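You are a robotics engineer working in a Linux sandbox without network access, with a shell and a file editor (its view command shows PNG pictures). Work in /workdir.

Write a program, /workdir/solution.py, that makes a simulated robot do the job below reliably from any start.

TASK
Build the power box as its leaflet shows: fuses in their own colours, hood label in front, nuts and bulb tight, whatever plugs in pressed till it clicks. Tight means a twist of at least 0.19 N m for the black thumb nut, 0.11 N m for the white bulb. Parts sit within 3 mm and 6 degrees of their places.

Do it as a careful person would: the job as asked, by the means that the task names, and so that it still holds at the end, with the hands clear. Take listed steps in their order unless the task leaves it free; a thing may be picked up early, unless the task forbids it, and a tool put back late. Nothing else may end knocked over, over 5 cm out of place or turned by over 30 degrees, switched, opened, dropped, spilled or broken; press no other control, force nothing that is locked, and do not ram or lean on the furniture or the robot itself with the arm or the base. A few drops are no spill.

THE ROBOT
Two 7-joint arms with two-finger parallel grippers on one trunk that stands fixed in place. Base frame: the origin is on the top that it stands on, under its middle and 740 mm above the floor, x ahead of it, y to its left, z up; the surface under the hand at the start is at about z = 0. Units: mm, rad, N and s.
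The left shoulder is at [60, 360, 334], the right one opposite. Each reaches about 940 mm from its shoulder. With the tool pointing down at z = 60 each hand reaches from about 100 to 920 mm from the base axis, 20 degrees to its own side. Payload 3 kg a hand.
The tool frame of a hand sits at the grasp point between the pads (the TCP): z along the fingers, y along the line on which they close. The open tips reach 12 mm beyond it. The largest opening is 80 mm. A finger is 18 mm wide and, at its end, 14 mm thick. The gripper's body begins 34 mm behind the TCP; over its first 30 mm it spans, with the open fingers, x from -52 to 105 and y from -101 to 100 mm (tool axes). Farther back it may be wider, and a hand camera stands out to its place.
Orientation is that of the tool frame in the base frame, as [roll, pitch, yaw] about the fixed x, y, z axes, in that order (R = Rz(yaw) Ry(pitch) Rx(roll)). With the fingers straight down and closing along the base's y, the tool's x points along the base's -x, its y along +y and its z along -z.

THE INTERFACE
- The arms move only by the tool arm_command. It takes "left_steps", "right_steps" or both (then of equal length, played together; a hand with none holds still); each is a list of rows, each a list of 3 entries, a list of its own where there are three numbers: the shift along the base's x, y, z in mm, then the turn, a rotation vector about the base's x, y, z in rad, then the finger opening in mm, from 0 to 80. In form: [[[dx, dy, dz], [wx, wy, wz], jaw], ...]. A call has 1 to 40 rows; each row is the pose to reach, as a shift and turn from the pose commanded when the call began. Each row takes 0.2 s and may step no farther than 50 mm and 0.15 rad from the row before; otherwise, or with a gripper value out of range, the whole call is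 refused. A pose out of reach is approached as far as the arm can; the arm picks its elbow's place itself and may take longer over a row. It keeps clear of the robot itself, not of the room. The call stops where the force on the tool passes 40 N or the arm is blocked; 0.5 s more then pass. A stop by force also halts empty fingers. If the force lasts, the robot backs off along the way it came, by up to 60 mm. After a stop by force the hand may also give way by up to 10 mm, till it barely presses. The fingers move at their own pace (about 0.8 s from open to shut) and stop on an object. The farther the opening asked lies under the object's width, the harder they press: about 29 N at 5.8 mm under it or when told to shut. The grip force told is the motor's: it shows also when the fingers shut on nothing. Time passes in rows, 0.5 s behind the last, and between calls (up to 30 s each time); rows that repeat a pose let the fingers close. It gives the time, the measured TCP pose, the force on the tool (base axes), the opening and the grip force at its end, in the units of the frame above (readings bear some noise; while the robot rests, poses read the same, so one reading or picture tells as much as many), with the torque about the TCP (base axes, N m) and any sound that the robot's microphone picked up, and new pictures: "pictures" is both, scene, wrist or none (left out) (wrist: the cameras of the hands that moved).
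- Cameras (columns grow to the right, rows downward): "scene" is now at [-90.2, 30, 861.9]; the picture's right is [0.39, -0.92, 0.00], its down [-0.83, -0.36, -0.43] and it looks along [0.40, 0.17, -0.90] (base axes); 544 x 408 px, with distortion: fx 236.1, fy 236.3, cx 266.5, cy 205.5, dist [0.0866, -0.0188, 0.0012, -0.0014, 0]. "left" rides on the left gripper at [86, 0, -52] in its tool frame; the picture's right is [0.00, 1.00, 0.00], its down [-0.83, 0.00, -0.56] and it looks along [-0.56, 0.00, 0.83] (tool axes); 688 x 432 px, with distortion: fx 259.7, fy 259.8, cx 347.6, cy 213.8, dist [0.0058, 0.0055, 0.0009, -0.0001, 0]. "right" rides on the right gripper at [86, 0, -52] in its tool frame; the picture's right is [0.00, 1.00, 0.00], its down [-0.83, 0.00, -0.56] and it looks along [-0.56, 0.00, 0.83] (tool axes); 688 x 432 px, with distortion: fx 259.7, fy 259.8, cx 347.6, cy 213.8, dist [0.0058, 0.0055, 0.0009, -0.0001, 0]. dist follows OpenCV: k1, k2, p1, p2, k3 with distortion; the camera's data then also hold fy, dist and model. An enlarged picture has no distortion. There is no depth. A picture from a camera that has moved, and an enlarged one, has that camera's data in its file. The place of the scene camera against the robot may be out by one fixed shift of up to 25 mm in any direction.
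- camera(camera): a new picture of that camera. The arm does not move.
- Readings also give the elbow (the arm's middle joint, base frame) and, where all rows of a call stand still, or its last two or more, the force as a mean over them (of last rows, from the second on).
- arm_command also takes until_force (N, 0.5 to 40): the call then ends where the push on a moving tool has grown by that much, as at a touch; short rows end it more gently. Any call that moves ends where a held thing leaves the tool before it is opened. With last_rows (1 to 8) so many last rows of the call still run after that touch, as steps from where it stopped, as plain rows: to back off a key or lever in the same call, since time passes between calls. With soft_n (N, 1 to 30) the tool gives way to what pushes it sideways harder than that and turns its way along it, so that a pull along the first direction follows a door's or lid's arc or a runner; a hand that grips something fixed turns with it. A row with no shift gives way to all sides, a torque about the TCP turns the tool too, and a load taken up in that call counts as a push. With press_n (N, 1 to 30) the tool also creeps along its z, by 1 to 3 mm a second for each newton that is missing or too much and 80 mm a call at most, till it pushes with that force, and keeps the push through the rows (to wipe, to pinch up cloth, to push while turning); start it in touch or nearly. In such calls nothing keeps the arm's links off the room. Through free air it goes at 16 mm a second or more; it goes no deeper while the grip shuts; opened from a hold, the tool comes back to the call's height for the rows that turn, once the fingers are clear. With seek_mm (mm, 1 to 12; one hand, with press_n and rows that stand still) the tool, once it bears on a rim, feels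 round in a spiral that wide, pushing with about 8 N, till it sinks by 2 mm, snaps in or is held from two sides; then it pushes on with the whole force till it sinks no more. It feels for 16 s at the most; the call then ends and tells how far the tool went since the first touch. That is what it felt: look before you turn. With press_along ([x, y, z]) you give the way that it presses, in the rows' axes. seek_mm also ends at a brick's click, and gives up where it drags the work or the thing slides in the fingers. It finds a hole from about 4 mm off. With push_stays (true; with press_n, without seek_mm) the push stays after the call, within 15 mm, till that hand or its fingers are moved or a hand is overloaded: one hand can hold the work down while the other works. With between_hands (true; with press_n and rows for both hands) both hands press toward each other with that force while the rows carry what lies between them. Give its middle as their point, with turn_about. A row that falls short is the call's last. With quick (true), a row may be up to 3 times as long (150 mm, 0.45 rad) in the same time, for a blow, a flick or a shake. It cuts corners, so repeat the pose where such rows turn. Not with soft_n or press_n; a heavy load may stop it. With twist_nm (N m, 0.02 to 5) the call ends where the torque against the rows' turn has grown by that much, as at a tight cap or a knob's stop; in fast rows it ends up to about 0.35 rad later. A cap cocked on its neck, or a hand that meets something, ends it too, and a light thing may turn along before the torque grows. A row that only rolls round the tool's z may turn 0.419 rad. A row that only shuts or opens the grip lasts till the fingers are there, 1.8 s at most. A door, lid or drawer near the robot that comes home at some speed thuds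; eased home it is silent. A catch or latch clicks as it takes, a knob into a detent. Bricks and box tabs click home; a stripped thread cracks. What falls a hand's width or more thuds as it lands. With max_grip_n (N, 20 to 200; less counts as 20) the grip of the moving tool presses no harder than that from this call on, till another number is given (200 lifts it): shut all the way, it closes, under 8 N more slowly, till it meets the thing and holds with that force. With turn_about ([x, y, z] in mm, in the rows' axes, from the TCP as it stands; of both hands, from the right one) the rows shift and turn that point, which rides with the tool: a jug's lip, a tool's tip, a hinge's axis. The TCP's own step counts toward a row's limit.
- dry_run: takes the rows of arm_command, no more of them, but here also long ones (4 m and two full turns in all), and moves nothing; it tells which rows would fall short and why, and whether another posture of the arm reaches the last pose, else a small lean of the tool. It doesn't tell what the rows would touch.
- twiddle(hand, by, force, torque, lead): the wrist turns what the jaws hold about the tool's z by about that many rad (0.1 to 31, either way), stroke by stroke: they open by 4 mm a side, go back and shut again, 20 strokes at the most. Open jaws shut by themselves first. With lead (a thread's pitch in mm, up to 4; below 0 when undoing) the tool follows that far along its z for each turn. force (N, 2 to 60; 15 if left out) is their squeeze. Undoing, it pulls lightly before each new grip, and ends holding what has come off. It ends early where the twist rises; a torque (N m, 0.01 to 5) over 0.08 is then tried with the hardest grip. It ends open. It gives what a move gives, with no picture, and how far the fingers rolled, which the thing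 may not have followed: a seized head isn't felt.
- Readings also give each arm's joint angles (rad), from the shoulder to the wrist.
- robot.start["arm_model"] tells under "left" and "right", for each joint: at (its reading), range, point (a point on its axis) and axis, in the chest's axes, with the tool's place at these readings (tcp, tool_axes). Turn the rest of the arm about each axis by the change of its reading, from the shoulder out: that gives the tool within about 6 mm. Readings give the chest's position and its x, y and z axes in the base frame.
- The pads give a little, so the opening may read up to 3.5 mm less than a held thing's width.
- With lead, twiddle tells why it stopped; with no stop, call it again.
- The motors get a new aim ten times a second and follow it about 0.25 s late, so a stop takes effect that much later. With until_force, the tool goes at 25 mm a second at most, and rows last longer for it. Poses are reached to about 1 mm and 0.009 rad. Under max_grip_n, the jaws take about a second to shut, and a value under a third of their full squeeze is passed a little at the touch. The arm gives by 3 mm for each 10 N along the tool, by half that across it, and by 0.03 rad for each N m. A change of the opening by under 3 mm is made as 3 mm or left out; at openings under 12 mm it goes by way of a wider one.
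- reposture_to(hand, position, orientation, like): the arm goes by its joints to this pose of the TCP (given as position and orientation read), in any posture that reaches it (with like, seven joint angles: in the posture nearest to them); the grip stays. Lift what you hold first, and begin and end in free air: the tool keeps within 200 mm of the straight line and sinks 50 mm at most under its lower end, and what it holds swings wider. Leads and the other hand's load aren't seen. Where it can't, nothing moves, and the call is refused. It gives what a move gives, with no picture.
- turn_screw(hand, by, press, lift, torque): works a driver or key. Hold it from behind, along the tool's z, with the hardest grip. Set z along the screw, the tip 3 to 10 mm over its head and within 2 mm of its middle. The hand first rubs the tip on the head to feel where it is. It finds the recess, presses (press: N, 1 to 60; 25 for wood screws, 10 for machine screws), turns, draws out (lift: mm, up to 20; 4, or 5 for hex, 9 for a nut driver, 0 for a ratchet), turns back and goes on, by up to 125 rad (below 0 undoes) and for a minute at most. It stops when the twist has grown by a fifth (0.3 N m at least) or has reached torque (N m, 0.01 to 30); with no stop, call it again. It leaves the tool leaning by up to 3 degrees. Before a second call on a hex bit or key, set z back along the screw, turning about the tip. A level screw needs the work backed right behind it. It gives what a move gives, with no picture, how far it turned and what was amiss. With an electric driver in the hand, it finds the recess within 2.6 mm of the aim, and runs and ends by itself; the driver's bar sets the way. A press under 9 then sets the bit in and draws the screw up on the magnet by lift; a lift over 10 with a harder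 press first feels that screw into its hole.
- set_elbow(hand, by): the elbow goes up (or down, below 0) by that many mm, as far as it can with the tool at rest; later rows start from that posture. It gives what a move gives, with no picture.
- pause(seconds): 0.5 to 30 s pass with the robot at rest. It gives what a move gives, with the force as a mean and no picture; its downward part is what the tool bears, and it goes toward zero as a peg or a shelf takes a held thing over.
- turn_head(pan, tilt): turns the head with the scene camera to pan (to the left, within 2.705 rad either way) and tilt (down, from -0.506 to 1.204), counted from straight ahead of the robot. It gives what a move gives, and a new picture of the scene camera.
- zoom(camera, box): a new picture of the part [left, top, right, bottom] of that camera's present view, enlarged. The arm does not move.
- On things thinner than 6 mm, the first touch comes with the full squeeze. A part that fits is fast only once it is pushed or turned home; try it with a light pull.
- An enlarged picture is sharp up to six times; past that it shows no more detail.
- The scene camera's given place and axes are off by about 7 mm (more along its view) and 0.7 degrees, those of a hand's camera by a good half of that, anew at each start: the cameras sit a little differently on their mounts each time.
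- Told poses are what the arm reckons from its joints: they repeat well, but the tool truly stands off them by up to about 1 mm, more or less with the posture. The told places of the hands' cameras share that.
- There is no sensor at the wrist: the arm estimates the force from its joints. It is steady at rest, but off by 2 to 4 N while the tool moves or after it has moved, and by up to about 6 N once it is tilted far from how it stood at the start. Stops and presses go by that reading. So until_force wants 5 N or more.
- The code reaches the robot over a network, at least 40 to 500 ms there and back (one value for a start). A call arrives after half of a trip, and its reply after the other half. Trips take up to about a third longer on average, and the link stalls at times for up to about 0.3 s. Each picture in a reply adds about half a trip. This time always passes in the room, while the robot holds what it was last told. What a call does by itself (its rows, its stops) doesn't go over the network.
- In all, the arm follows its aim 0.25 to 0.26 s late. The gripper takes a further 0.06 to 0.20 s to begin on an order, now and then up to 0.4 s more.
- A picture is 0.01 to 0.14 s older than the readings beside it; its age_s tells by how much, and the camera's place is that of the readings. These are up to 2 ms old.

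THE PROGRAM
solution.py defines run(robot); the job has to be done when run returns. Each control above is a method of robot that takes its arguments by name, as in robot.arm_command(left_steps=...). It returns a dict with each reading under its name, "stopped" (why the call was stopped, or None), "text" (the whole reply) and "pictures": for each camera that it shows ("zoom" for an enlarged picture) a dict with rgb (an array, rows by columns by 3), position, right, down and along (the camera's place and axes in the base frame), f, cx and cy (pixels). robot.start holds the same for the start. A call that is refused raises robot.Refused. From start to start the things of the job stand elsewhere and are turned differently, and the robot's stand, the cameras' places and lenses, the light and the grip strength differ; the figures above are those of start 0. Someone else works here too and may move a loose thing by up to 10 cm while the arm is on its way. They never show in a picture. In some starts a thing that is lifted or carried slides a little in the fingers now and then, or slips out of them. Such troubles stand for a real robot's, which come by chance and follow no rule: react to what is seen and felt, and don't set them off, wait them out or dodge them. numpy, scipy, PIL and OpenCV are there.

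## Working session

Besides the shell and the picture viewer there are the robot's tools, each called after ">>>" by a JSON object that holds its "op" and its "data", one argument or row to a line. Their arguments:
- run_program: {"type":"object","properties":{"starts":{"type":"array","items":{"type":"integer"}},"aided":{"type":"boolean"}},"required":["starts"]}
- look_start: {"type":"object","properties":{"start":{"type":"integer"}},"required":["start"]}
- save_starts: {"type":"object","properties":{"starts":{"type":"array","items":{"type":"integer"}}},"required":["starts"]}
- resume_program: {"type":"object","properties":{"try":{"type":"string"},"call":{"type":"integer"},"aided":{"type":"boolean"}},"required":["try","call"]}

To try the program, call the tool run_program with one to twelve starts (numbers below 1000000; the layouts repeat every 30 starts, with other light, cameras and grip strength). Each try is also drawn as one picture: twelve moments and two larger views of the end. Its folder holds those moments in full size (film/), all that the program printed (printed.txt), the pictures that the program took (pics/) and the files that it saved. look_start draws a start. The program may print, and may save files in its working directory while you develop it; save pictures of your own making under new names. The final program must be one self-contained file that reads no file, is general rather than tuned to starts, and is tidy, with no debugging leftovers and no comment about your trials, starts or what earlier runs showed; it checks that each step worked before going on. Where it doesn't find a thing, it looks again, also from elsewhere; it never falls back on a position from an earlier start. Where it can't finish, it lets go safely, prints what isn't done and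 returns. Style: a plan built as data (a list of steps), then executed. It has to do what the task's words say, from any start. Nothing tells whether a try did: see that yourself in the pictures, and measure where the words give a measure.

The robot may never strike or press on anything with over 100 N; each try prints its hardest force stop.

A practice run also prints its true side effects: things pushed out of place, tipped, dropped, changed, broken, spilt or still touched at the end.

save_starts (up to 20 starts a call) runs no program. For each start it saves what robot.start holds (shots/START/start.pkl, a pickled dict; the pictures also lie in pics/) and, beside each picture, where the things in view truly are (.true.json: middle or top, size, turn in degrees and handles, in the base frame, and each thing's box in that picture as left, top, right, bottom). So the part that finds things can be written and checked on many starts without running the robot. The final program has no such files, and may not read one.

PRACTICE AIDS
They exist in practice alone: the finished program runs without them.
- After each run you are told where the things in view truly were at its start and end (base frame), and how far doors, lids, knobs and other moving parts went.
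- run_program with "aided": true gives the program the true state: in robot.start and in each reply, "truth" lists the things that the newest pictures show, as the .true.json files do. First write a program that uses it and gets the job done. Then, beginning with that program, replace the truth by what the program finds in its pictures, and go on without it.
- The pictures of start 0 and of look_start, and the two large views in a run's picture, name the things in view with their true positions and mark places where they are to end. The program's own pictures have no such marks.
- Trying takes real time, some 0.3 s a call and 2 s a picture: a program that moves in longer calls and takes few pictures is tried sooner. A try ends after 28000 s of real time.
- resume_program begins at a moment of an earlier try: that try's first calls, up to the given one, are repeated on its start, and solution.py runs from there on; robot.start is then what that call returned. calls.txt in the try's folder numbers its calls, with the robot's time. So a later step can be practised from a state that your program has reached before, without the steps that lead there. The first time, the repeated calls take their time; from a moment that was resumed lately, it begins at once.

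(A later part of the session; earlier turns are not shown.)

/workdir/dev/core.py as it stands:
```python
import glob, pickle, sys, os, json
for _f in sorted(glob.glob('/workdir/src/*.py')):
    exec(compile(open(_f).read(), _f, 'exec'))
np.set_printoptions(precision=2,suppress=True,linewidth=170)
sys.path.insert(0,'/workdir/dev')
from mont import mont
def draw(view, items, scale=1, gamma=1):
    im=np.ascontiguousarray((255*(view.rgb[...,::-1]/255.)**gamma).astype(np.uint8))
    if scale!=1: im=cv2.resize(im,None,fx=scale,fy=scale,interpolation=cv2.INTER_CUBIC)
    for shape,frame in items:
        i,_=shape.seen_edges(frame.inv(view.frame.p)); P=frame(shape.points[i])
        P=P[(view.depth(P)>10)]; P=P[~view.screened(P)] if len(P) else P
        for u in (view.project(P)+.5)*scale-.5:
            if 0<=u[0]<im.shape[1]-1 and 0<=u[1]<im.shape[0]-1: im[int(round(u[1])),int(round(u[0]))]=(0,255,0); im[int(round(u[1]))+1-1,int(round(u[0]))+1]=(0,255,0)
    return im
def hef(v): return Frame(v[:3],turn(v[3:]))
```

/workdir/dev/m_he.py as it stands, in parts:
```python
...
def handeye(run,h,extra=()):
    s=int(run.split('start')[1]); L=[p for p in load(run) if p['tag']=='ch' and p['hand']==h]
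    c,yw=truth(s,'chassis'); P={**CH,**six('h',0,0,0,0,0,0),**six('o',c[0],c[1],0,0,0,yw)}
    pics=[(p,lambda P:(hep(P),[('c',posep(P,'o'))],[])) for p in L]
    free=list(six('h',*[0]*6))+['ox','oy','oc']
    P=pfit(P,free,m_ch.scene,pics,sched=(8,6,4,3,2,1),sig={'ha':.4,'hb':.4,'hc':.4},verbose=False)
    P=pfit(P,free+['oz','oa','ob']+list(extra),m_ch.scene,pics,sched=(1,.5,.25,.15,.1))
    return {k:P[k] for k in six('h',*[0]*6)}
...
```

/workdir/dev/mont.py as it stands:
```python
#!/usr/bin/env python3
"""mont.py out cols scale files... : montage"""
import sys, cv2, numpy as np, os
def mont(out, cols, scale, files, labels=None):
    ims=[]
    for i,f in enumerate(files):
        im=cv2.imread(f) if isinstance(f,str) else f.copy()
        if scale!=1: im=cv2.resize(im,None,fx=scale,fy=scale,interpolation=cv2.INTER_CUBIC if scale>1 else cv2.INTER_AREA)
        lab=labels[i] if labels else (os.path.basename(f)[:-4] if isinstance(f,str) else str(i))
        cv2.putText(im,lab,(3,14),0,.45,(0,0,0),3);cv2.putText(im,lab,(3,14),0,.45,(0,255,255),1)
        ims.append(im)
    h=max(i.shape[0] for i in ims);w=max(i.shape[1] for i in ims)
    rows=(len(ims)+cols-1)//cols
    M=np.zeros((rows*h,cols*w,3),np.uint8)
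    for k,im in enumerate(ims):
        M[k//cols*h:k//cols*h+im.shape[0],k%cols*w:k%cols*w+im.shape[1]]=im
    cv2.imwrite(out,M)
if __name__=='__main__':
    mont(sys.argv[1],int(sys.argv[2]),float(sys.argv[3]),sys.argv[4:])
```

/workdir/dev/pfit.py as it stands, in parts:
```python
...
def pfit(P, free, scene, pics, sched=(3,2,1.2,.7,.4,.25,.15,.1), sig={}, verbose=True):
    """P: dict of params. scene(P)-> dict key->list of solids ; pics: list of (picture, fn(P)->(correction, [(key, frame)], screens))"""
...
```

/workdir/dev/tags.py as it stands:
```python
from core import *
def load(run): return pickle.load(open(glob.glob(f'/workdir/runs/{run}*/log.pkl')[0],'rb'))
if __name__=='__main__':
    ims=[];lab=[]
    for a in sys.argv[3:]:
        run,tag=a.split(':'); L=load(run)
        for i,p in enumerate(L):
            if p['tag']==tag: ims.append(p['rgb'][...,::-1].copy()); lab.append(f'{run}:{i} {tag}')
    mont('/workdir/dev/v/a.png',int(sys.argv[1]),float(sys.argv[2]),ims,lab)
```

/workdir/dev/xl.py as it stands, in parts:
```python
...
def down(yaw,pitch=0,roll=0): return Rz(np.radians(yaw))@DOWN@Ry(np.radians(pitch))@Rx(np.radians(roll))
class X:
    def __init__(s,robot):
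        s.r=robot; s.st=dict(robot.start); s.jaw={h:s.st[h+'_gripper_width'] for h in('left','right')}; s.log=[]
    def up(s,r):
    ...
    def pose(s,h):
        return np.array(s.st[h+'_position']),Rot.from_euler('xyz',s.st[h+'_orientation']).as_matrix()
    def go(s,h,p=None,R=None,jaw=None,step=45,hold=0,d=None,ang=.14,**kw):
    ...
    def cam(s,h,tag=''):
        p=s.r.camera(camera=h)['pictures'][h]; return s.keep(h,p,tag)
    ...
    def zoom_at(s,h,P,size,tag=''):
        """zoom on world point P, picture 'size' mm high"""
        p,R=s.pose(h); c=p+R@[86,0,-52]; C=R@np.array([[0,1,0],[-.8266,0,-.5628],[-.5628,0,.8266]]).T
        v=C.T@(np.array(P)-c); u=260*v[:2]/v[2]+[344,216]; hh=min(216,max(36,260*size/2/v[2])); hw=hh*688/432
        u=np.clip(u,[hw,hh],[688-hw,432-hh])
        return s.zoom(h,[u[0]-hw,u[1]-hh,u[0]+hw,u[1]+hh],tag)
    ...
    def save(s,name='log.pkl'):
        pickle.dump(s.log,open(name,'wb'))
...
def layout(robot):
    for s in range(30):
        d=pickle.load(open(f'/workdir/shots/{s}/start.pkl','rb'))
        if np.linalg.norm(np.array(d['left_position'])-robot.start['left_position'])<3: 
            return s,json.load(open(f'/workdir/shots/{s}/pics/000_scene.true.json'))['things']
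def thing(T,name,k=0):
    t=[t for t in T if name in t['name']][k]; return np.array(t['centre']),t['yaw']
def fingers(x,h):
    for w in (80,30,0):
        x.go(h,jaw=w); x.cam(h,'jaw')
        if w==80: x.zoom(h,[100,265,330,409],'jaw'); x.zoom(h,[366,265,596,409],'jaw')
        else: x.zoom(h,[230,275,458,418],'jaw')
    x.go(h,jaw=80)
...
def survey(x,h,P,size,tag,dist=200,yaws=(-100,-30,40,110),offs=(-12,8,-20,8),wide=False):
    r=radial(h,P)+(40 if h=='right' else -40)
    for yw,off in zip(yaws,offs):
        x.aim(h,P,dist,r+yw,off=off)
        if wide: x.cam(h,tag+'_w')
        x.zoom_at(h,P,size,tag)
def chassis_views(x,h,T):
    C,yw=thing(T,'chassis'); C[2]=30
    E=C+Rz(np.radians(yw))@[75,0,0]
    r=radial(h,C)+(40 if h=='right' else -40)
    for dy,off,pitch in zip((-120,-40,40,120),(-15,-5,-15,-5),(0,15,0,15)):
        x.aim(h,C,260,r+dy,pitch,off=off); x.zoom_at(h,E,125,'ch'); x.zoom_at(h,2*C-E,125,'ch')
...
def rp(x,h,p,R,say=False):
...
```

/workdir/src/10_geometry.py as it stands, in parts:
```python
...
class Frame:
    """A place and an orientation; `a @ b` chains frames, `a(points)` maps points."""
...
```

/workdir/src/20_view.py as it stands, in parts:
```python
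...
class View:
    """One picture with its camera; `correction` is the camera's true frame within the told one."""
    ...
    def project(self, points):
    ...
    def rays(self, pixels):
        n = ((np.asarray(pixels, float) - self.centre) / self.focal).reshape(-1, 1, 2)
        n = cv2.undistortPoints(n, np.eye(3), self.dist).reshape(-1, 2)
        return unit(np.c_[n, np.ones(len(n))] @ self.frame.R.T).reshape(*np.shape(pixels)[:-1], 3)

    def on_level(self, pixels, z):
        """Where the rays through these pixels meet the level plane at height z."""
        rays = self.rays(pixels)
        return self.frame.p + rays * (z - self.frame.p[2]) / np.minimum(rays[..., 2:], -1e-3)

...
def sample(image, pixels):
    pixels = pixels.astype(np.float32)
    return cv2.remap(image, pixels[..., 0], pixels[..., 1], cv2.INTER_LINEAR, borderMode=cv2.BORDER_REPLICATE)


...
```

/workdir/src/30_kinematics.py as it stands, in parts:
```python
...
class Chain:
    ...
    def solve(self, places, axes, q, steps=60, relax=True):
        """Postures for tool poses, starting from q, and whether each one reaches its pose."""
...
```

>>> {"op": "run_program", "data": {
  "starts": [16]
}}

```text
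start 16: the program ran to its end; ended at 66 s after 56 calls; force stops 0; side effects: none; picture: runs/007_start16/film.png
truly, at the start (base frame, mm): power box chassis middle [311.0, 176.0, 51.0], turned -93.0 degrees; large blue cell middle [569.0, -149.0, 34.0], turned -174.0 degrees; large blue cell middle [343.0, -137.0, 34.0], turned -21.0 degrees; large blue cell middle [195.0, -131.0, 34.0], turned -59.0 degrees; large blue cell middle [113.0, -126.0, 34.0], turned 103.0 degrees; large blue cell middle [664.0, -128.0, 34.0], turned -148.0 degrees; large blue cell middle [90.0, 139.0, 34.0], turned 33.0 degrees; contact plate middle [451.0, 267.0, 9.0], turned -92.0 degrees; red fuse middle [445.0, -20.0, 25.0], turned -90.0 degrees; blue fuse middle [445.0, -80.0, 25.0], turned -90.0 degrees; yellow relay middle [283.0, -85.0, 20.0], turned -52.0 degrees; charger board middle [445.0, -189.0, 34.0], turned -90.0 degrees; black thumb nut middle [475.0, 115.0, 8.0], turned 94.0 degrees; black thumb nut middle [426.0, 52.0, 8.0], turned -85.0 degrees; orange hood middle [429.0, 554.0, 68.0], turned -74.0 degrees; red isolator plug middle [445.0, -240.0, 27.0], turned -90.0 degrees
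truly, at the end (base frame, mm): power box chassis middle [311.0, 176.0, 51.0], turned -93.0 degrees; large blue cell middle [569.0, -149.0, 34.0], turned -174.0 degrees; large blue cell middle [343.0, -137.0, 34.0], turned -21.0 degrees; large blue cell middle [195.0, -131.0, 34.0], turned -59.0 degrees; large blue cell middle [113.0, -126.0, 34.0], turned 103.0 degrees; large blue cell middle [664.0, -128.0, 34.0], turned -148.0 degrees; large blue cell middle [90.0, 139.0, 34.0], turned 33.0 degrees; contact plate middle [451.0, 267.0, 9.0], turned -92.0 degrees; red fuse middle [445.0, -20.0, 25.0], turned -90.0 degrees; blue fuse middle [445.0, -80.0, 25.0], turned -90.0 degrees; yellow relay middle [283.0, -85.0, 20.0], turned -52.0 degrees; charger board middle [445.0, -189.0, 34.0], turned -90.0 degrees; black thumb nut middle [475.0, 115.0, 8.0], turned 94.0 degrees; black thumb nut middle [426.0, 52.0, 8.0], turned -85.0 degrees; orange hood middle [429.0, 554.0, 68.0], turned -74.0 degrees; red isolator plug middle [445.0, -240.0, 27.0], turned -90.0 degrees
rp left dt 2.3 err [-0.3  0.8  0.1] [-0.15 -0.15 -0.05] dq [ 0.  0. -0. -0.  0. -0. -0.] q [-0.75 -0.65 -0.06  2.51 -0.04  1.29 -0.  ] None []
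rp right dt 1.9 err [-0.6 -0.1 -0.2] [ 0.07 -0.16  0.23] dq [-0.02 -0.    0.02  0.    0.01 -0.01 -0.01] q [ 0.6  -0.26  0.05  2.56  0.02  0.84  0.12] None []
no ik right [  -0.   -164.    203.41]
no ik right [ 105.41 -125.63  203.41]
rp right dt 2.5 err [0.2  0.18 0.29] [-0.02 -0.23 -0.08] dq [-0.02 -0.    0.02  0.    0.01  0.   -0.  ] q [ 1.18 -0.4   0.11  2.86  0.07  0.68 -1.74] None []
rp right dt 1.9 err [0.27 0.   0.09] [-0.08 -0.05  0.14] dq [-0.01 -0.    0.01 -0.   -0.    0.   -0.  ] q [ 1.28 -0.09  0.11  2.54  0.01  0.68 -2.29] None []
rp right dt 5.5 err [-0.12  0.1  -0.26] [-0.02 -0.23  0.09] dq [ 0.03 -0.   -0.04  0.    0.01 -0.   -0.01] q [ 0.93  0.38  0.07  1.49 -0.03  1.28  1.  ] None []
rp right dt 2.3 err [0.09 0.2  0.14] [-0.12 -0.18  0.08] dq [ 0.01 -0.   -0.01 -0.   -0.   -0.   -0.  ] q [ 0.77  0.18  0.06  1.77 -0.01  1.19  0.14] None []
rp right dt 2.2 err [ 0.21  0.44 -0.46] [ 0.1  -0.11  0.31] dq [-0.   -0.    0.01  0.   -0.   -0.   -0.  ] q [ 0.62  0.29  0.05  1.62 -0.01  1.23 -0.73] None []
rp right dt 2.9 err [ 0.1 -0.3  0.1] [ 0.11  0.09 -0.3 ] dq [ 0.01 -0.   -0.01  0.   -0.    0.    0.01] q [ 0.29 -0.56  0.02  2.7   0.01  1.   -1.27] None []
rp right dt 2.2 err [-0.2 -0.5 -0.1] [ 0.03  0.06 -0.12] dq [ 0. -0. -0.  0.  0. -0.  0.] q [ 0.57 -0.41 -0.1   2.63  1.    0.79 -1.79] None []
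rp left dt 2.9 err [-0.2 -0.2 -0.1] [-0.03 -0.11 -0.21] dq [-0.01 -0.    0.01  0.    0.   -0.   -0.01] q [ 0.52 -0.36  0.04  2.46  0.02  1.04  0.55] None []
rp left dt 2.1 err [-0.1 -0.1 -0.1] [-0.15  0.15  0.1 ] dq [-0.01 -0.    0.01 -0.    0.01  0.   -0.  ] q [ 0.52 -0.36  0.04  2.46  0.02  1.04 -0.23] None []
rp left dt 2.1 err [ 0.3  0.  -0.3] [-0.11 -0.02 -0.22] dq [ 0.  0. -0. -0.  0.  0. -0.] q [ 0.52 -0.36  0.04  2.46  0.02  1.04 -1.02] None []
rp left dt 4.8 err [-0.3  0.5 -0.5] [ 0.   -0.03  0.1 ] dq [ 0.02  0.01 -0.02  0.   -0.01 -0.01  0.01] q [-0.38 -0.57  0.86  2.44  0.47  1.14  1.76] None []
rp left dt 4.4 err [0.2 0.6 0. ] [-0.01  0.16 -0.09] dq [-0.07 -0.    0.07  0.    0.    0.   -0.01] q [ 0.71 -0.06  0.08  2.16 -0.47  1.58 -0.66] None []
refused left [420. 130. 330.] it found no way there; nothing moved
```

```bash
cd /workdir/dev; cat ../runs/007*/printed.txt | cut -c1-260 | head -12; python3 tags.py 4 .7 007:mast 007:leaf 007:hand
```

```text
rp left dt 2.3 err [-0.3  0.8  0.1] [-0.15 -0.15 -0.05] dq [ 0.  0. -0. -0.  0. -0. -0.] q [-0.75 -0.65 -0.06  2.51 -0.04  1.29 -0.  ] None []
rp right dt 1.9 err [-0.6 -0.1 -0.2] [ 0.07 -0.16  0.23] dq [-0.02 -0.    0.02  0.    0.01 -0.01 -0.01] q [ 0.6  -0.26  0.05  2.56  0.02  0.84  0.12] None []
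no ik right [  -0.   -164.    203.41]
no ik right [ 105.41 -125.63  203.41]
rp right dt 2.5 err [0.2  0.18 0.29] [-0.02 -0.23 -0.08] dq [-0.02 -0.    0.02  0.    0.01  0.   -0.  ] q [ 1.18 -0.4   0.11  2.86  0.07  0.68 -1.74] None []
rp right dt 1.9 err [0.27 0.   0.09] [-0.08 -0.05  0.14] dq [-0.01 -0.    0.01 -0.   -0.    0.   -0.  ] q [ 1.28 -0.09  0.11  2.54  0.01  0.68 -2.29] None []
rp right dt 5.5 err [-0.12  0.1  -0.26] [-0.02 -0.23  0.09] dq [ 0.03 -0.   -0.04  0.    0.01 -0.   -0.01] q [ 0.93  0.38  0.07  1.49 -0.03  1.28  1.  ] None []
rp right dt 2.3 err [0.09 0.2  0.14] [-0.12 -0.18  0.08] dq [ 0.01 -0.   -0.01 -0.   -0.   -0.   -0.  ] q [ 0.77  0.18  0.06  1.77 -0.01  1.19  0.14] None []
rp right dt 2.2 err [ 0.21  0.44 -0.46] [ 0.1  -0.11  0.31] dq [-0.   -0.    0.01  0.   -0.   -0.   -0.  ] q [ 0.62  0.29  0.05  1.62 -0.01  1.23 -0.73] None []
rp right dt 2.9 err [ 0.1 -0.3  0.1] [ 0.11  0.09 -0.3 ] dq [ 0.01 -0.   -0.01  0.   -0.    0.    0.01] q [ 0.29 -0.56  0.02  2.7   0.01  1.   -1.27] None []
rp right dt 2.2 err [-0.2 -0.5 -0.1] [ 0.03  0.06 -0.12] dq [ 0. -0. -0.  0.  0. -0.  0.] q [ 0.57 -0.41 -0.1   2.63  1.    0.79 -1.79] None []
rp left dt 2.9 err [-0.2 -0.2 -0.1] [-0.03 -0.11 -0.21] dq [-0.01 -0.    0.01  0.    0.   -0.   -0.01] q [ 0.52 -0.36  0.04  2.46  0.02  1.04  0.55] None []
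```

View /workdir/dev/v/a.png

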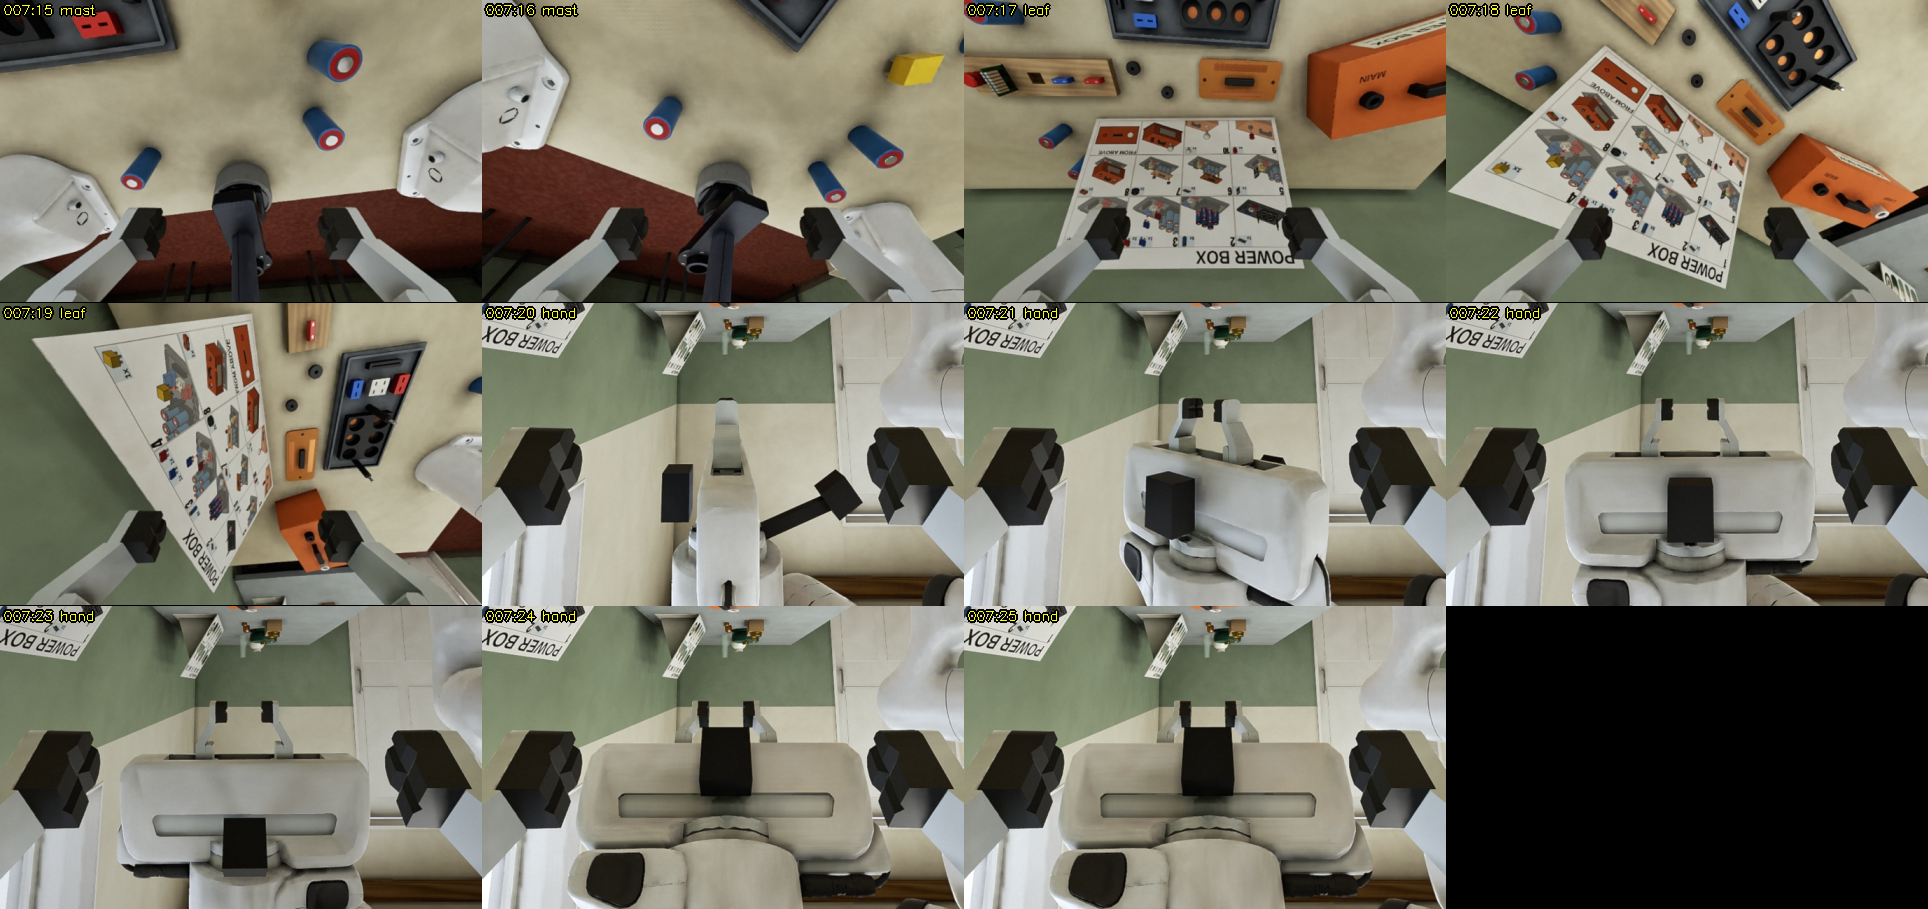

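```bash
cd /workdir/dev; cat > ortho.py <<'EOF'
from core import *
def ortho(v,fr,x0,x1,y0,y1,res,step=10,gamma=.8):
    Xs,Ys=np.meshgrid(np.arange(x0,x1,res),np.arange(y1,y0,-res))
    im=sample(v.rgb,v.project(fr(np.stack([Xs,Ys,0*Xs],-1))))[...,::-1]
    im=np.ascontiguousarray((255*(im/255.)**gamma).astype(np.uint8)); g=im.copy()
    for x in range(int(np.ceil(x0/step))*step,int(x1),step):
        cv2.line(g,(int((x-x0)/res),0),(int((x-x0)/res),9999),(0,200,0),1)
    for y in range(int(np.ceil(y0/step))*step,int(y1),step):
        cv2.line(g,(0,int((y1-y)/res)),(9999,int((y1-y)/res)),(0,200,0),1)
    im=cv2.addWeighted(im,.75,g,.25,0)
    for x in range(int(np.ceil(x0/step/2))*step*2,int(x1),step*2): cv2.putText(im,str(x),(int((x-x0)/res)-8,28),0,.4,(255,0,255),1)
    for y in range(int(np.ceil(y0/step/2))*step*2,int(y1),step*2): cv2.putText(im,str(y),(2,int((y1-y)/res)+4),0,.4,(255,0,255),1)
    return im
EOF
cat > t.py <<'EOF'
from ortho import *; from tags import load; from pfit import hep; import m_he
L=load('007'); he=m_he.handeye('007_start16','right'); HE=json.load(open('he.json')); HE['007_start16right']=he; json.dump(HE,open('he.json','w')); he=hep(he)
T=lambda i:Frame(*L[i]['other'])
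a=ortho(View(L[20],he),T(20)@Frame((0,0,0),np.array([X,-Z,Y]).T),-90,130,-25,150,.3)
b=ortho(View(L[22],he),T(22)@Frame((0,0,0),np.array([Y,-Z,-X]).T),-115,115,-25,150,.3)
mont('v/a.png',2,1,[a,b])
def tri(obs):
    A=0;B=0
    for i,u in obs:
        v=View(L[i],he); d=v.rays(np.array(u,float)/.7); M=np.eye(3)-np.outer(d,d); A=A+M;B=B+M@v.frame.p
    return np.linalg.solve(A,B)
print('leaflet top right',tri([(18,(1448-1446,191)),(19,(33,339-303))]))
print('leaflet top left',tri([(18,(1725-1446,288)),(19,(213,592-303)),(17,(1304-964,266))]))
print('leaflet low right',tri([(18,(1607-1446,46)),(19,(252,314-303)),(17,(1097-964,118))]))
print('leaflet low left',tri([(18,(1751-1446,158)),(17,(1276-964,117))]))
v=View(L[15],he); print('mast',v.on_level(np.array([[215,180],[270,178],[242,162]])/.7,0),'base',v.on_level(np.array([[403,135],[397,190],[445,115],[480,200],[95,175],[118,215],[40,156]])/.7,10))
print(tri([(15,(213,197)),(16,(746-482,185))]),tri([(15,(262,193)),(16,(768-482,203))]))
EOF
python3 t.py
```

```text
rms px 0.35 support 0.71
hx=0.76, hy=2.00, hz=7.88, ha=-0.24, hb=0.09, hc=0.15, ox=310.20, oy=176.44, oc=-93.16, oz=1.90, oa=0.01, ob=-0.04
leaflet top right [687.09 -59.61 267.47]
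leaflet top left [686.46 362.88 263.93]
leaflet low right [536.63 -59.85   5.68]
leaflet low left [532.61 363.38   5.81]
mast [[ 13.48  50.34   0.  ]
 [ -0.63 -51.98   0.  ]
 [ 46.28  -7.39   0.  ]] base [[  60.52 -259.21   10.  ]
 [ -65.24 -284.49   10.  ]
 [  84.66 -306.42   10.  ]
 [-121.5  -446.32   10.  ]
 [  73.32  248.41   10.  ]
 [ -35.84  271.15   10.  ]
 [ 126.19  306.62   10.  ]]
[ 85.94  21.68 101.82] [ 59.63 -35.49  84.06]
```

View /workdir/dev/v/a.png

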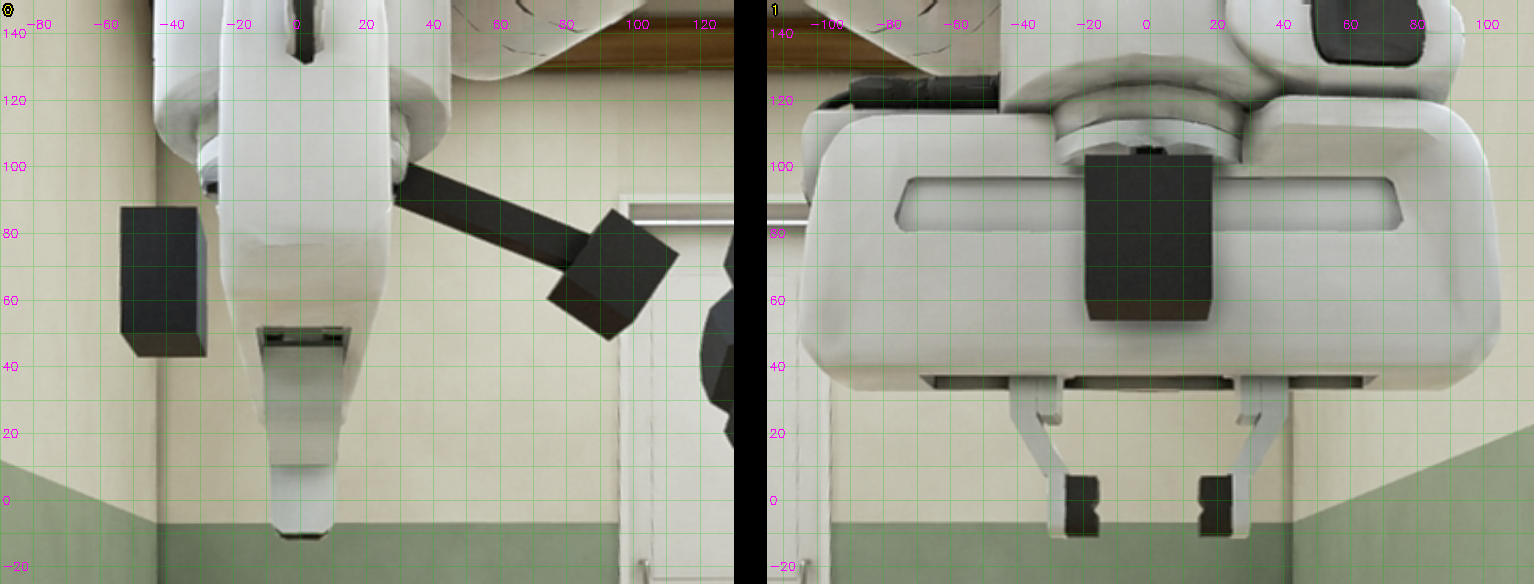

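```bash
cd /workdir
cat > solution.py <<'EOF'
import sys; sys.path.insert(0,'/workdir/dev')
from xl import *
def run(robot):
    x=X(robot); s,T=layout(robot)
    for h,k in (('left',1),('right',-1)):
        x.go(h,d=[-40,0,380-x.pose(h)[0][2]]); 
    for h,k in (('left',1),('right',-1)):
        rp(x,h,np.array([300,620*k,400.]),down(45*k)); fingers(x,h)
    chassis_views(x,'left',T); rp(x,'left',np.array([300,620,400.]),down(45))
    h='right'; chassis_views(x,h,T)
    if s==29:
        for P,R in (([250,0,150],down(180,-30)),([130,-130,170],down(110,-25)),([130,130,170],down(230,-25)),([250,0,300],down(180,-30))):
            if rp(x,h,np.array(P,float),R): x.zoom_at(h,[30,0,100],300,'mast')
        rp(x,h,np.array([300,-60,200.]),down(100))
        for P,R in (([200,-50,180],down(250,-10)),([280,-150,180],down(210,-10))):
            if rp(x,h,np.array(P,float),R): x.cam(h,'mast')
        survey(x,h,np.array([165,-65,15.]),130,'bulb',dist=230)
    if s==21:
        survey(x,h,thing(T,'red fuse')[0],60,'fuse',dist=220)
        survey(x,h,thing(T,'plug')[0],60,'plug',dist=220)
        survey(x,h,np.array([345,-365,20.]),130,'bulb',dist=220)
        survey(x,h,np.array([432,-246,15.]),230,'rack',dist=260)
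        survey(x,h,thing(T,'relay')[0],60,'relay',dist=220,offs=(15,15,15,15))
        survey(x,h,thing(T,'nut')[0],50,'nut',dist=220,offs=(0,5,0,15))
    if s==23:
        survey(x,h,thing(T,'red fuse')[0],60,'fuse',dist=220)
        survey(x,h,thing(T,'blue fuse')[0],70,'blue',dist=220)
    if s==7:
        survey(x,h,thing(T,'bulb')[0]+[40,60,0]*0+[0,0,0] if 0 else thing(T,'bulb')[0],100,'bulb',dist=260,offs=(15,15,15,15))
    x.save()
EOF
```

```text
(no output)
```

>>> {"op": "run_program", "data": {
  "starts": [7,21,23,29]
}}

```text
start 7: the program ran to its end; ended at 73 s after 55 calls; force stops 0; side effects: none; picture: runs/008_start7/film.png
truly, at the start (base frame, mm): power box chassis middle [170.0, -103.0, 51.0], turned -85.0 degrees; large blue cell middle [611.0, -408.0, 34.0], turned 142.0 degrees; large blue cell middle [287.0, -546.0, 34.0], turned 95.0 degrees; large blue cell middle [387.0, -600.0, 34.0], turned -30.0 degrees; large blue cell middle [332.0, -201.0, 34.0], turned -165.0 degrees; large blue cell middle [234.0, -320.0, 34.0], turned -60.0 degrees; contact plate middle [351.0, -36.0, 9.0], turned 83.0 degrees; red fuse middle [451.0, -247.0, 25.0], turned -90.0 degrees; blue fuse middle [451.0, -307.0, 25.0], turned -90.0 degrees; yellow relay middle [297.0, -303.0, 20.0], turned 53.0 degrees; charger board middle [451.0, -415.0, 34.0], turned -90.0 degrees; black thumb nut middle [435.0, 57.0, 8.0], turned -129.0 degrees; black thumb nut middle [455.0, -23.0, 8.0], turned 36.0 degrees; orange hood middle [335.0, 275.0, 68.0], turned -128.0 degrees; red isolator plug middle [451.0, -467.0, 27.0], turned -90.0 degrees; white bulb middle [275.0, -431.0, 39.0], turned -124.0 degrees
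truly, at the end (base frame, mm): power box chassis middle [170.0, -103.0, 51.0], turned -85.0 degrees; large blue cell middle [611.0, -408.0, 34.0], turned 142.0 degrees; large blue cell middle [287.0, -546.0, 34.0], turned 95.0 degrees; large blue cell middle [387.0, -600.0, 34.0], turned -30.0 degrees; large blue cell middle [332.0, -201.0, 34.0], turned -165.0 degrees; large blue cell middle [161.0, -499.0, 34.0], turned -10.0 degrees; large blue cell middle [234.0, -320.0, 34.0], turned -60.0 degrees; contact plate middle [351.0, -36.0, 9.0], turned 83.0 degrees; red fuse middle [451.0, -247.0, 25.0], turned -90.0 degrees; blue fuse middle [451.0, -307.0, 25.0], turned -90.0 degrees; yellow relay middle [297.0, -303.0, 20.0], turned 53.0 degrees; charger board middle [451.0, -415.0, 34.0], turned -90.0 degrees; black thumb nut middle [435.0, 57.0, 8.0], turned -129.0 degrees; black thumb nut middle [455.0, -23.0, 8.0], turned 36.0 degrees; orange hood middle [335.0, 275.0, 68.0], turned -128.0 degrees; red isolator plug middle [451.0, -467.0, 27.0], turned -90.0 degrees
no ik right [ 166.16 -107.09  209.51]
no ik right [ 252.45 -322.35  156.72]
no ik right [ 165.19 -415.03  156.72]
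no ik right [ 222.43 -528.73  156.72]

start 21: the program crashed; ended at 0 s after 1 calls; force stops 0; side effects: none; picture: runs/008_start21/film.png
truly, at the start (base frame, mm): power box chassis middle [218.0, 111.0, 51.0], turned 176.0 degrees; large blue cell middle [237.0, -209.0, 34.0], turned -71.0 degrees; large blue cell middle [558.0, -294.0, 34.0], turned -50.0 degrees; large blue cell middle [539.0, -357.0, 34.0], turned -30.0 degrees; large blue cell middle [308.0, -87.0, 34.0], turned -39.0 degrees; large blue cell middle [240.0, -50.0, 34.0], turned -10.0 degrees; large blue cell middle [310.0, -248.0, 34.0], turned 2.0 degrees; contact plate middle [460.0, 205.0, 9.0], turned -73.0 degrees; red fuse middle [333.0, -200.0, 5.0], turned -12.0 degrees; blue fuse middle [434.0, -197.0, 25.0], turned -92.0 degrees; yellow relay middle [188.0, -98.0, 20.0], turned -83.0 degrees; charger board middle [430.0, -305.0, 34.0], turned -92.0 degrees; black thumb nut middle [481.0, -10.0, 8.0], turned -99.0 degrees; black thumb nut middle [428.0, 60.0, 8.0], turned -102.0 degrees; orange hood middle [364.0, 477.0, 68.0], turned -60.0 degrees; red isolator plug middle [407.0, -457.0, 21.0], turned 58.0 degrees
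truly, at the end (base frame, mm): power box chassis middle [218.0, 111.0, 51.0], turned 176.0 degrees; large blue cell middle [237.0, -209.0, 34.0], turned -71.0 degrees; large blue cell middle [558.0, -294.0, 34.0], turned -50.0 degrees; large blue cell middle [539.0, -357.0, 34.0], turned -30.0 degrees; large blue cell middle [308.0, -87.0, 34.0], turned -39.0 degrees; large blue cell middle [240.0, -50.0, 34.0], turned -10.0 degrees; large blue cell middle [310.0, -248.0, 34.0], turned 2.0 degrees; contact plate middle [460.0, 205.0, 9.0], turned -73.0 degrees; red fuse middle [333.0, -200.0, 5.0], turned -12.0 degrees; blue fuse middle [434.0, -197.0, 25.0], turned -92.0 degrees; yellow relay middle [188.0, -98.0, 20.0], turned -83.0 degrees; charger board middle [430.0, -305.0, 34.0], turned -92.0 degrees; black thumb nut middle [481.0, -10.0, 8.0], turned -99.0 degrees; black thumb nut middle [428.0, 60.0, 8.0], turned -102.0 degrees; orange hood middle [364.0, 477.0, 68.0], turned -60.0 degrees; red isolator plug middle [407.0, -457.0, 21.0], turned 58.0 degrees
Traceback (most recent call last):
  File "solution.py", line 6, in run
    x.go(h,d=[-40,0,380-x.pose(h)[0][2]]);
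    ~~~~^^^^^^^^^^^^^^^^^^^^^^^^^^^^^^^^^
  File "/workdir/dev/xl.py", line 26, in go
    r=s.up(s.r.arm_command(**{h+'_steps':rows},**kw))
           ~~~~~~~~~~~~~~~^^^^^^^^^^^^^^^^^^^^^^^^^^
Refused: 80.1 is not a number from 0 to 80

start 23: the program ran to its end; ended at 77 s after 67 calls; force stops 0; side effects: none; picture: runs/008_start23/film.png
truly, at the start (base frame, mm): power box chassis middle [290.0, 148.0, 51.0], turned -94.0 degrees; large blue cell middle [269.0, -367.0, 34.0], turned 175.0 degrees; large blue cell middle [377.0, -47.0, 34.0], turned -63.0 degrees; large blue cell middle [352.0, -339.0, 34.0], turned -116.0 degrees; large blue cell middle [151.0, -246.0, 34.0], turned 133.0 degrees; large blue cell middle [175.0, -67.0, 34.0], turned 56.0 degrees; large blue cell middle [492.0, -336.0, 34.0], turned 168.0 degrees; contact plate middle [478.0, 266.0, 9.0], turned -97.0 degrees; red fuse middle [447.0, 53.0, 15.0], turned 42.0 degrees; blue fuse middle [460.0, -162.0, 26.0], turned 177.0 degrees; yellow relay middle [156.0, -177.0, 20.0], turned -18.0 degrees; charger board middle [477.0, -199.0, 34.0], turned -93.0 degrees; black thumb nut middle [414.0, 135.0, 8.0], turned -114.0 degrees; black thumb nut middle [412.0, 74.0, 8.0], turned 72.0 degrees; orange hood middle [291.0, 569.0, 68.0], turned -62.0 degrees; red isolator plug middle [475.0, -250.0, 27.0], turned -93.0 degrees
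truly, at the end (base frame, mm): power box chassis middle [290.0, 148.0, 51.0], turned -94.0 degrees; large blue cell middle [269.0, -367.0, 34.0], turned 175.0 degrees; large blue cell middle [377.0, -47.0, 34.0], turned -63.0 degrees; large blue cell middle [352.0, -339.0, 34.0], turned -116.0 degrees; large blue cell middle [151.0, -246.0, 34.0], turned 133.0 degrees; large blue cell middle [175.0, -67.0, 34.0], turned 56.0 degrees; large blue cell middle [492.0, -336.0, 34.0], turned 168.0 degrees; contact plate middle [478.0, 266.0, 9.0], turned -97.0 degrees; red fuse middle [447.0, 53.0, 15.0], turned 42.0 degrees; blue fuse middle [460.0, -162.0, 26.0], turned 177.0 degrees; yellow relay middle [156.0, -177.0, 20.0], turned -18.0 degrees; charger board middle [477.0, -199.0, 34.0], turned -93.0 degrees; black thumb nut middle [414.0, 135.0, 8.0], turned -114.0 degrees; black thumb nut middle [412.0, 74.0, 8.0], turned 72.0 degrees; orange hood middle [291.0, 569.0, 68.0], turned -62.0 degrees; red isolator plug middle [475.0, -250.0, 27.0], turned -93.0 degrees

start 29: the program ran to its end; ended at 79 s after 69 calls; force stops 0; side effects: none; picture: runs/008_start29/film.png
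truly, at the start (base frame, mm): power box chassis middle [309.0, 243.0, 51.0], turned -90.0 degrees; large blue cell middle [173.0, 78.0, 34.0], turned -117.0 degrees; large blue cell middle [590.0, -56.0, 34.0], turned 10.0 degrees; large blue cell middle [88.0, -8.0, 34.0], turned 79.0 degrees; large blue cell middle [559.0, 16.0, 34.0], turned -40.0 degrees; large blue cell middle [594.0, -140.0, 34.0], turned 55.0 degrees; large blue cell middle [502.0, -229.0, 34.0], turned 113.0 degrees; contact plate middle [451.0, 390.0, 9.0], turned -92.0 degrees; red fuse middle [443.0, 84.0, 25.0], turned -89.0 degrees; blue fuse middle [444.0, 24.0, 25.0], turned -89.0 degrees; yellow relay middle [483.0, 270.0, 20.0], turned -122.0 degrees; charger board middle [445.0, -85.0, 34.0], turned -89.0 degrees; black thumb nut middle [417.0, 240.0, 8.0], turned -83.0 degrees; black thumb nut middle [496.0, 215.0, 8.0], turned -81.0 degrees; orange hood middle [471.0, 648.0, 68.0], turned -153.0 degrees; red isolator plug middle [446.0, -136.0, 27.0], turned -89.0 degrees
truly, at the end (base frame, mm): power box chassis middle [309.0, 243.0, 51.0], turned -90.0 degrees; large blue cell middle [173.0, 78.0, 34.0], turned -117.0 degrees; large blue cell middle [590.0, -56.0, 34.0], turned 10.0 degrees; large blue cell middle [88.0, -8.0, 34.0], turned 79.0 degrees; large blue cell middle [559.0, 16.0, 34.0], turned -40.0 degrees; large blue cell middle [594.0, -140.0, 34.0], turned 55.0 degrees; large blue cell middle [502.0, -229.0, 34.0], turned 113.0 degrees; contact plate middle [451.0, 390.0, 9.0], turned -92.0 degrees; red fuse middle [443.0, 84.0, 25.0], turned -89.0 degrees; blue fuse middle [444.0, 24.0, 25.0], turned -89.0 degrees; yellow relay middle [483.0, 270.0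, 20.0], turned -122.0 degrees; black thumb nut middle [417.0, 240.0, 8.0], turned -83.0 degrees; black thumb nut middle [496.0, 215.0, 8.0], turned -81.0 degrees; orange hood middle [471.0, 648.0, 68.0], turned -153.0 degrees; white bulb middle [153.0, -81.0, 18.0], turned 36.0 degrees; wooden bulb holder middle [291.0, -186.0, 11.0], turned -62.0 degrees
no ik right [ 130. -130.  170.]
no ik right [ 153.56 -132.68  133.25]
```

```bash
cd /workdir/dev; python3 tags.py 6 .47 008_start29:mast 008_start29:bulb 008_start21:fuse 008_start21:plug 008_start21:bulb 008_start21:relay 008_start23:fuse 008_start23:blue 008_start7:bulb
```

```text
Traceback (most recent call last):
  File "/workdir/dev/tags.py", line 6, in <module>
    run,tag=a.split(':'); L=load(run)
                            ~~~~^^^^^
  File "/workdir/dev/tags.py", line 2, in load
    def load(run): return pickle.load(open(glob.glob(f'/workdir/runs/{run}*/log.pkl')[0],'rb'))
                                           ~~~~~~~~~~~~~~~~~~~~~~~~~~~~~~~~~~~~~~~~~~^^^
IndexError: list index out of range
```

View /workdir/dev/v/a.png

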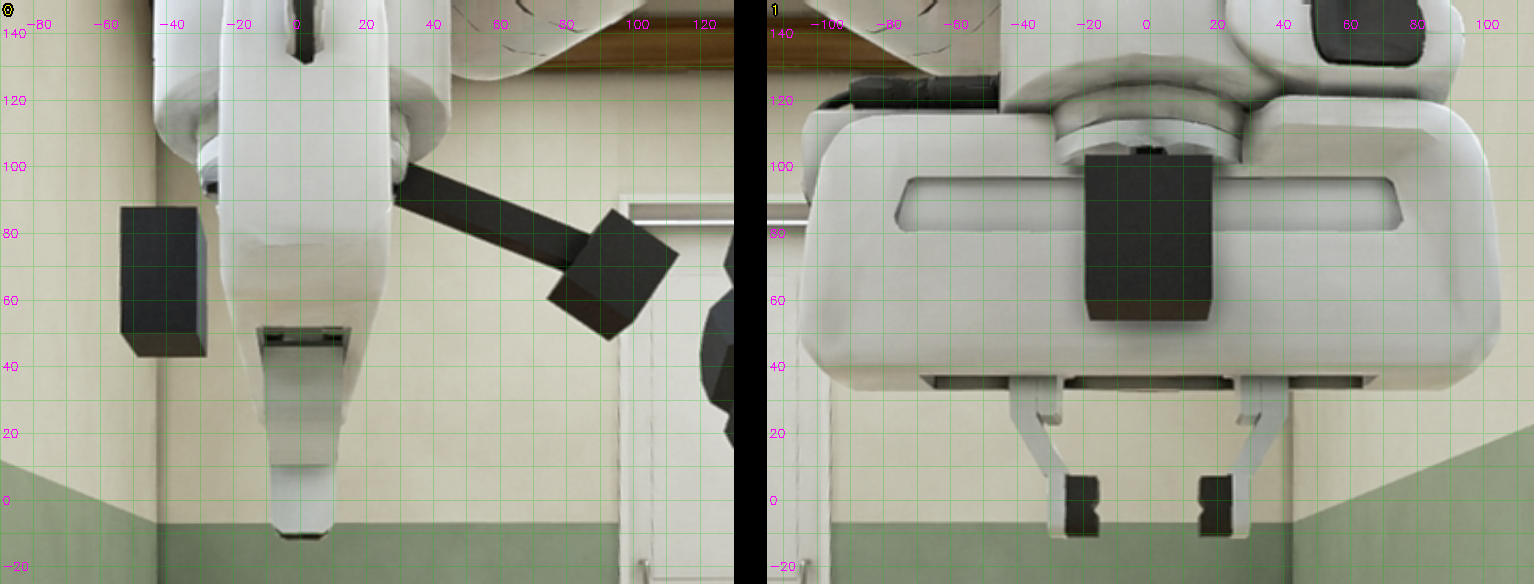

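```bash
cd /workdir; rm dev/v/a.png; sed -i "s/s.jaw={h:s.st\[h+'_gripper_width'\] for h in('left','right')}/s.jaw={h:80 for h in('left','right')}/" dev/xl.py
```

```text
(no output)
```

>>> {"op": "run_program", "data": {
  "starts": [21]
}}

```text
start 21: the program ran to its end; ended at 126 s after 96 calls; force stops 0; side effects: bb leaflet is still touched; picture: runs/009_start21/film.png
truly, at the start (base frame, mm): power box chassis middle [218.0, 111.0, 51.0], turned 176.0 degrees; large blue cell middle [237.0, -209.0, 34.0], turned -71.0 degrees; large blue cell middle [558.0, -294.0, 34.0], turned -50.0 degrees; large blue cell middle [539.0, -357.0, 34.0], turned -30.0 degrees; large blue cell middle [308.0, -87.0, 34.0], turned -39.0 degrees; large blue cell middle [240.0, -50.0, 34.0], turned -10.0 degrees; large blue cell middle [310.0, -248.0, 34.0], turned 2.0 degrees; contact plate middle [460.0, 205.0, 9.0], turned -73.0 degrees; red fuse middle [333.0, -200.0, 5.0], turned -12.0 degrees; blue fuse middle [434.0, -197.0, 25.0], turned -92.0 degrees; yellow relay middle [188.0, -98.0, 20.0], turned -83.0 degrees; charger board middle [430.0, -305.0, 34.0], turned -92.0 degrees; black thumb nut middle [481.0, -10.0, 8.0], turned -99.0 degrees; black thumb nut middle [428.0, 60.0, 8.0], turned -102.0 degrees; orange hood middle [364.0, 477.0, 68.0], turned -60.0 degrees; red isolator plug middle [407.0, -457.0, 21.0], turned 58.0 degrees
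truly, at the end (base frame, mm): power box chassis middle [218.0, 111.0, 51.0], turned 176.0 degrees; large blue cell middle [237.0, -209.0, 34.0], turned -71.0 degrees; large blue cell middle [558.0, -294.0, 34.0], turned -50.0 degrees; large blue cell middle [539.0, -357.0, 34.0], turned -30.0 degrees; large blue cell middle [308.0, -87.0, 34.0], turned -39.0 degrees; large blue cell middle [240.0, -50.0, 34.0], turned -10.0 degrees; large blue cell middle [310.0, -248.0, 34.0], turned 2.0 degrees; contact plate middle [460.0, 205.0, 9.0], turned -73.0 degrees; red fuse middle [333.0, -200.0, 5.0], turned -12.0 degrees; blue fuse middle [434.0, -197.0, 25.0], turned -92.0 degrees; yellow relay middle [188.0, -98.0, 20.0], turned -83.0 degrees; charger board middle [430.0, -305.0, 34.0], turned -92.0 degrees; black thumb nut middle [481.0, -10.0, 8.0], turned -99.0 degrees; black thumb nut middle [428.0, 60.0, 8.0], turned -102.0 degrees; orange hood middle [364.0, 477.0, 68.0], turned -60.0 degrees; red isolator plug middle [407.0, -457.0, 21.0], turned 58.0 degrees
no ik right [ 285.83 -240.11  115.85]
refused right [ 345.38 -450.94  131.85] it found no way there; nothing moved
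refused right [ 346.31 -367.36  171.62] it found no way there; nothing moved
no ik right [ 283.84 -374.68  130.85]
no ik right [ 165.71 -175.52  111.61]
```

```bash
cd /workdir/dev; python3 tags.py 6 .45 008_start29:mast 008_start29:bulb 009:fuse 009:plug 009:bulb 009:relay 008_start23:fuse 008_start23:blue 008_start7:bulb
```

```text
(no output)
```

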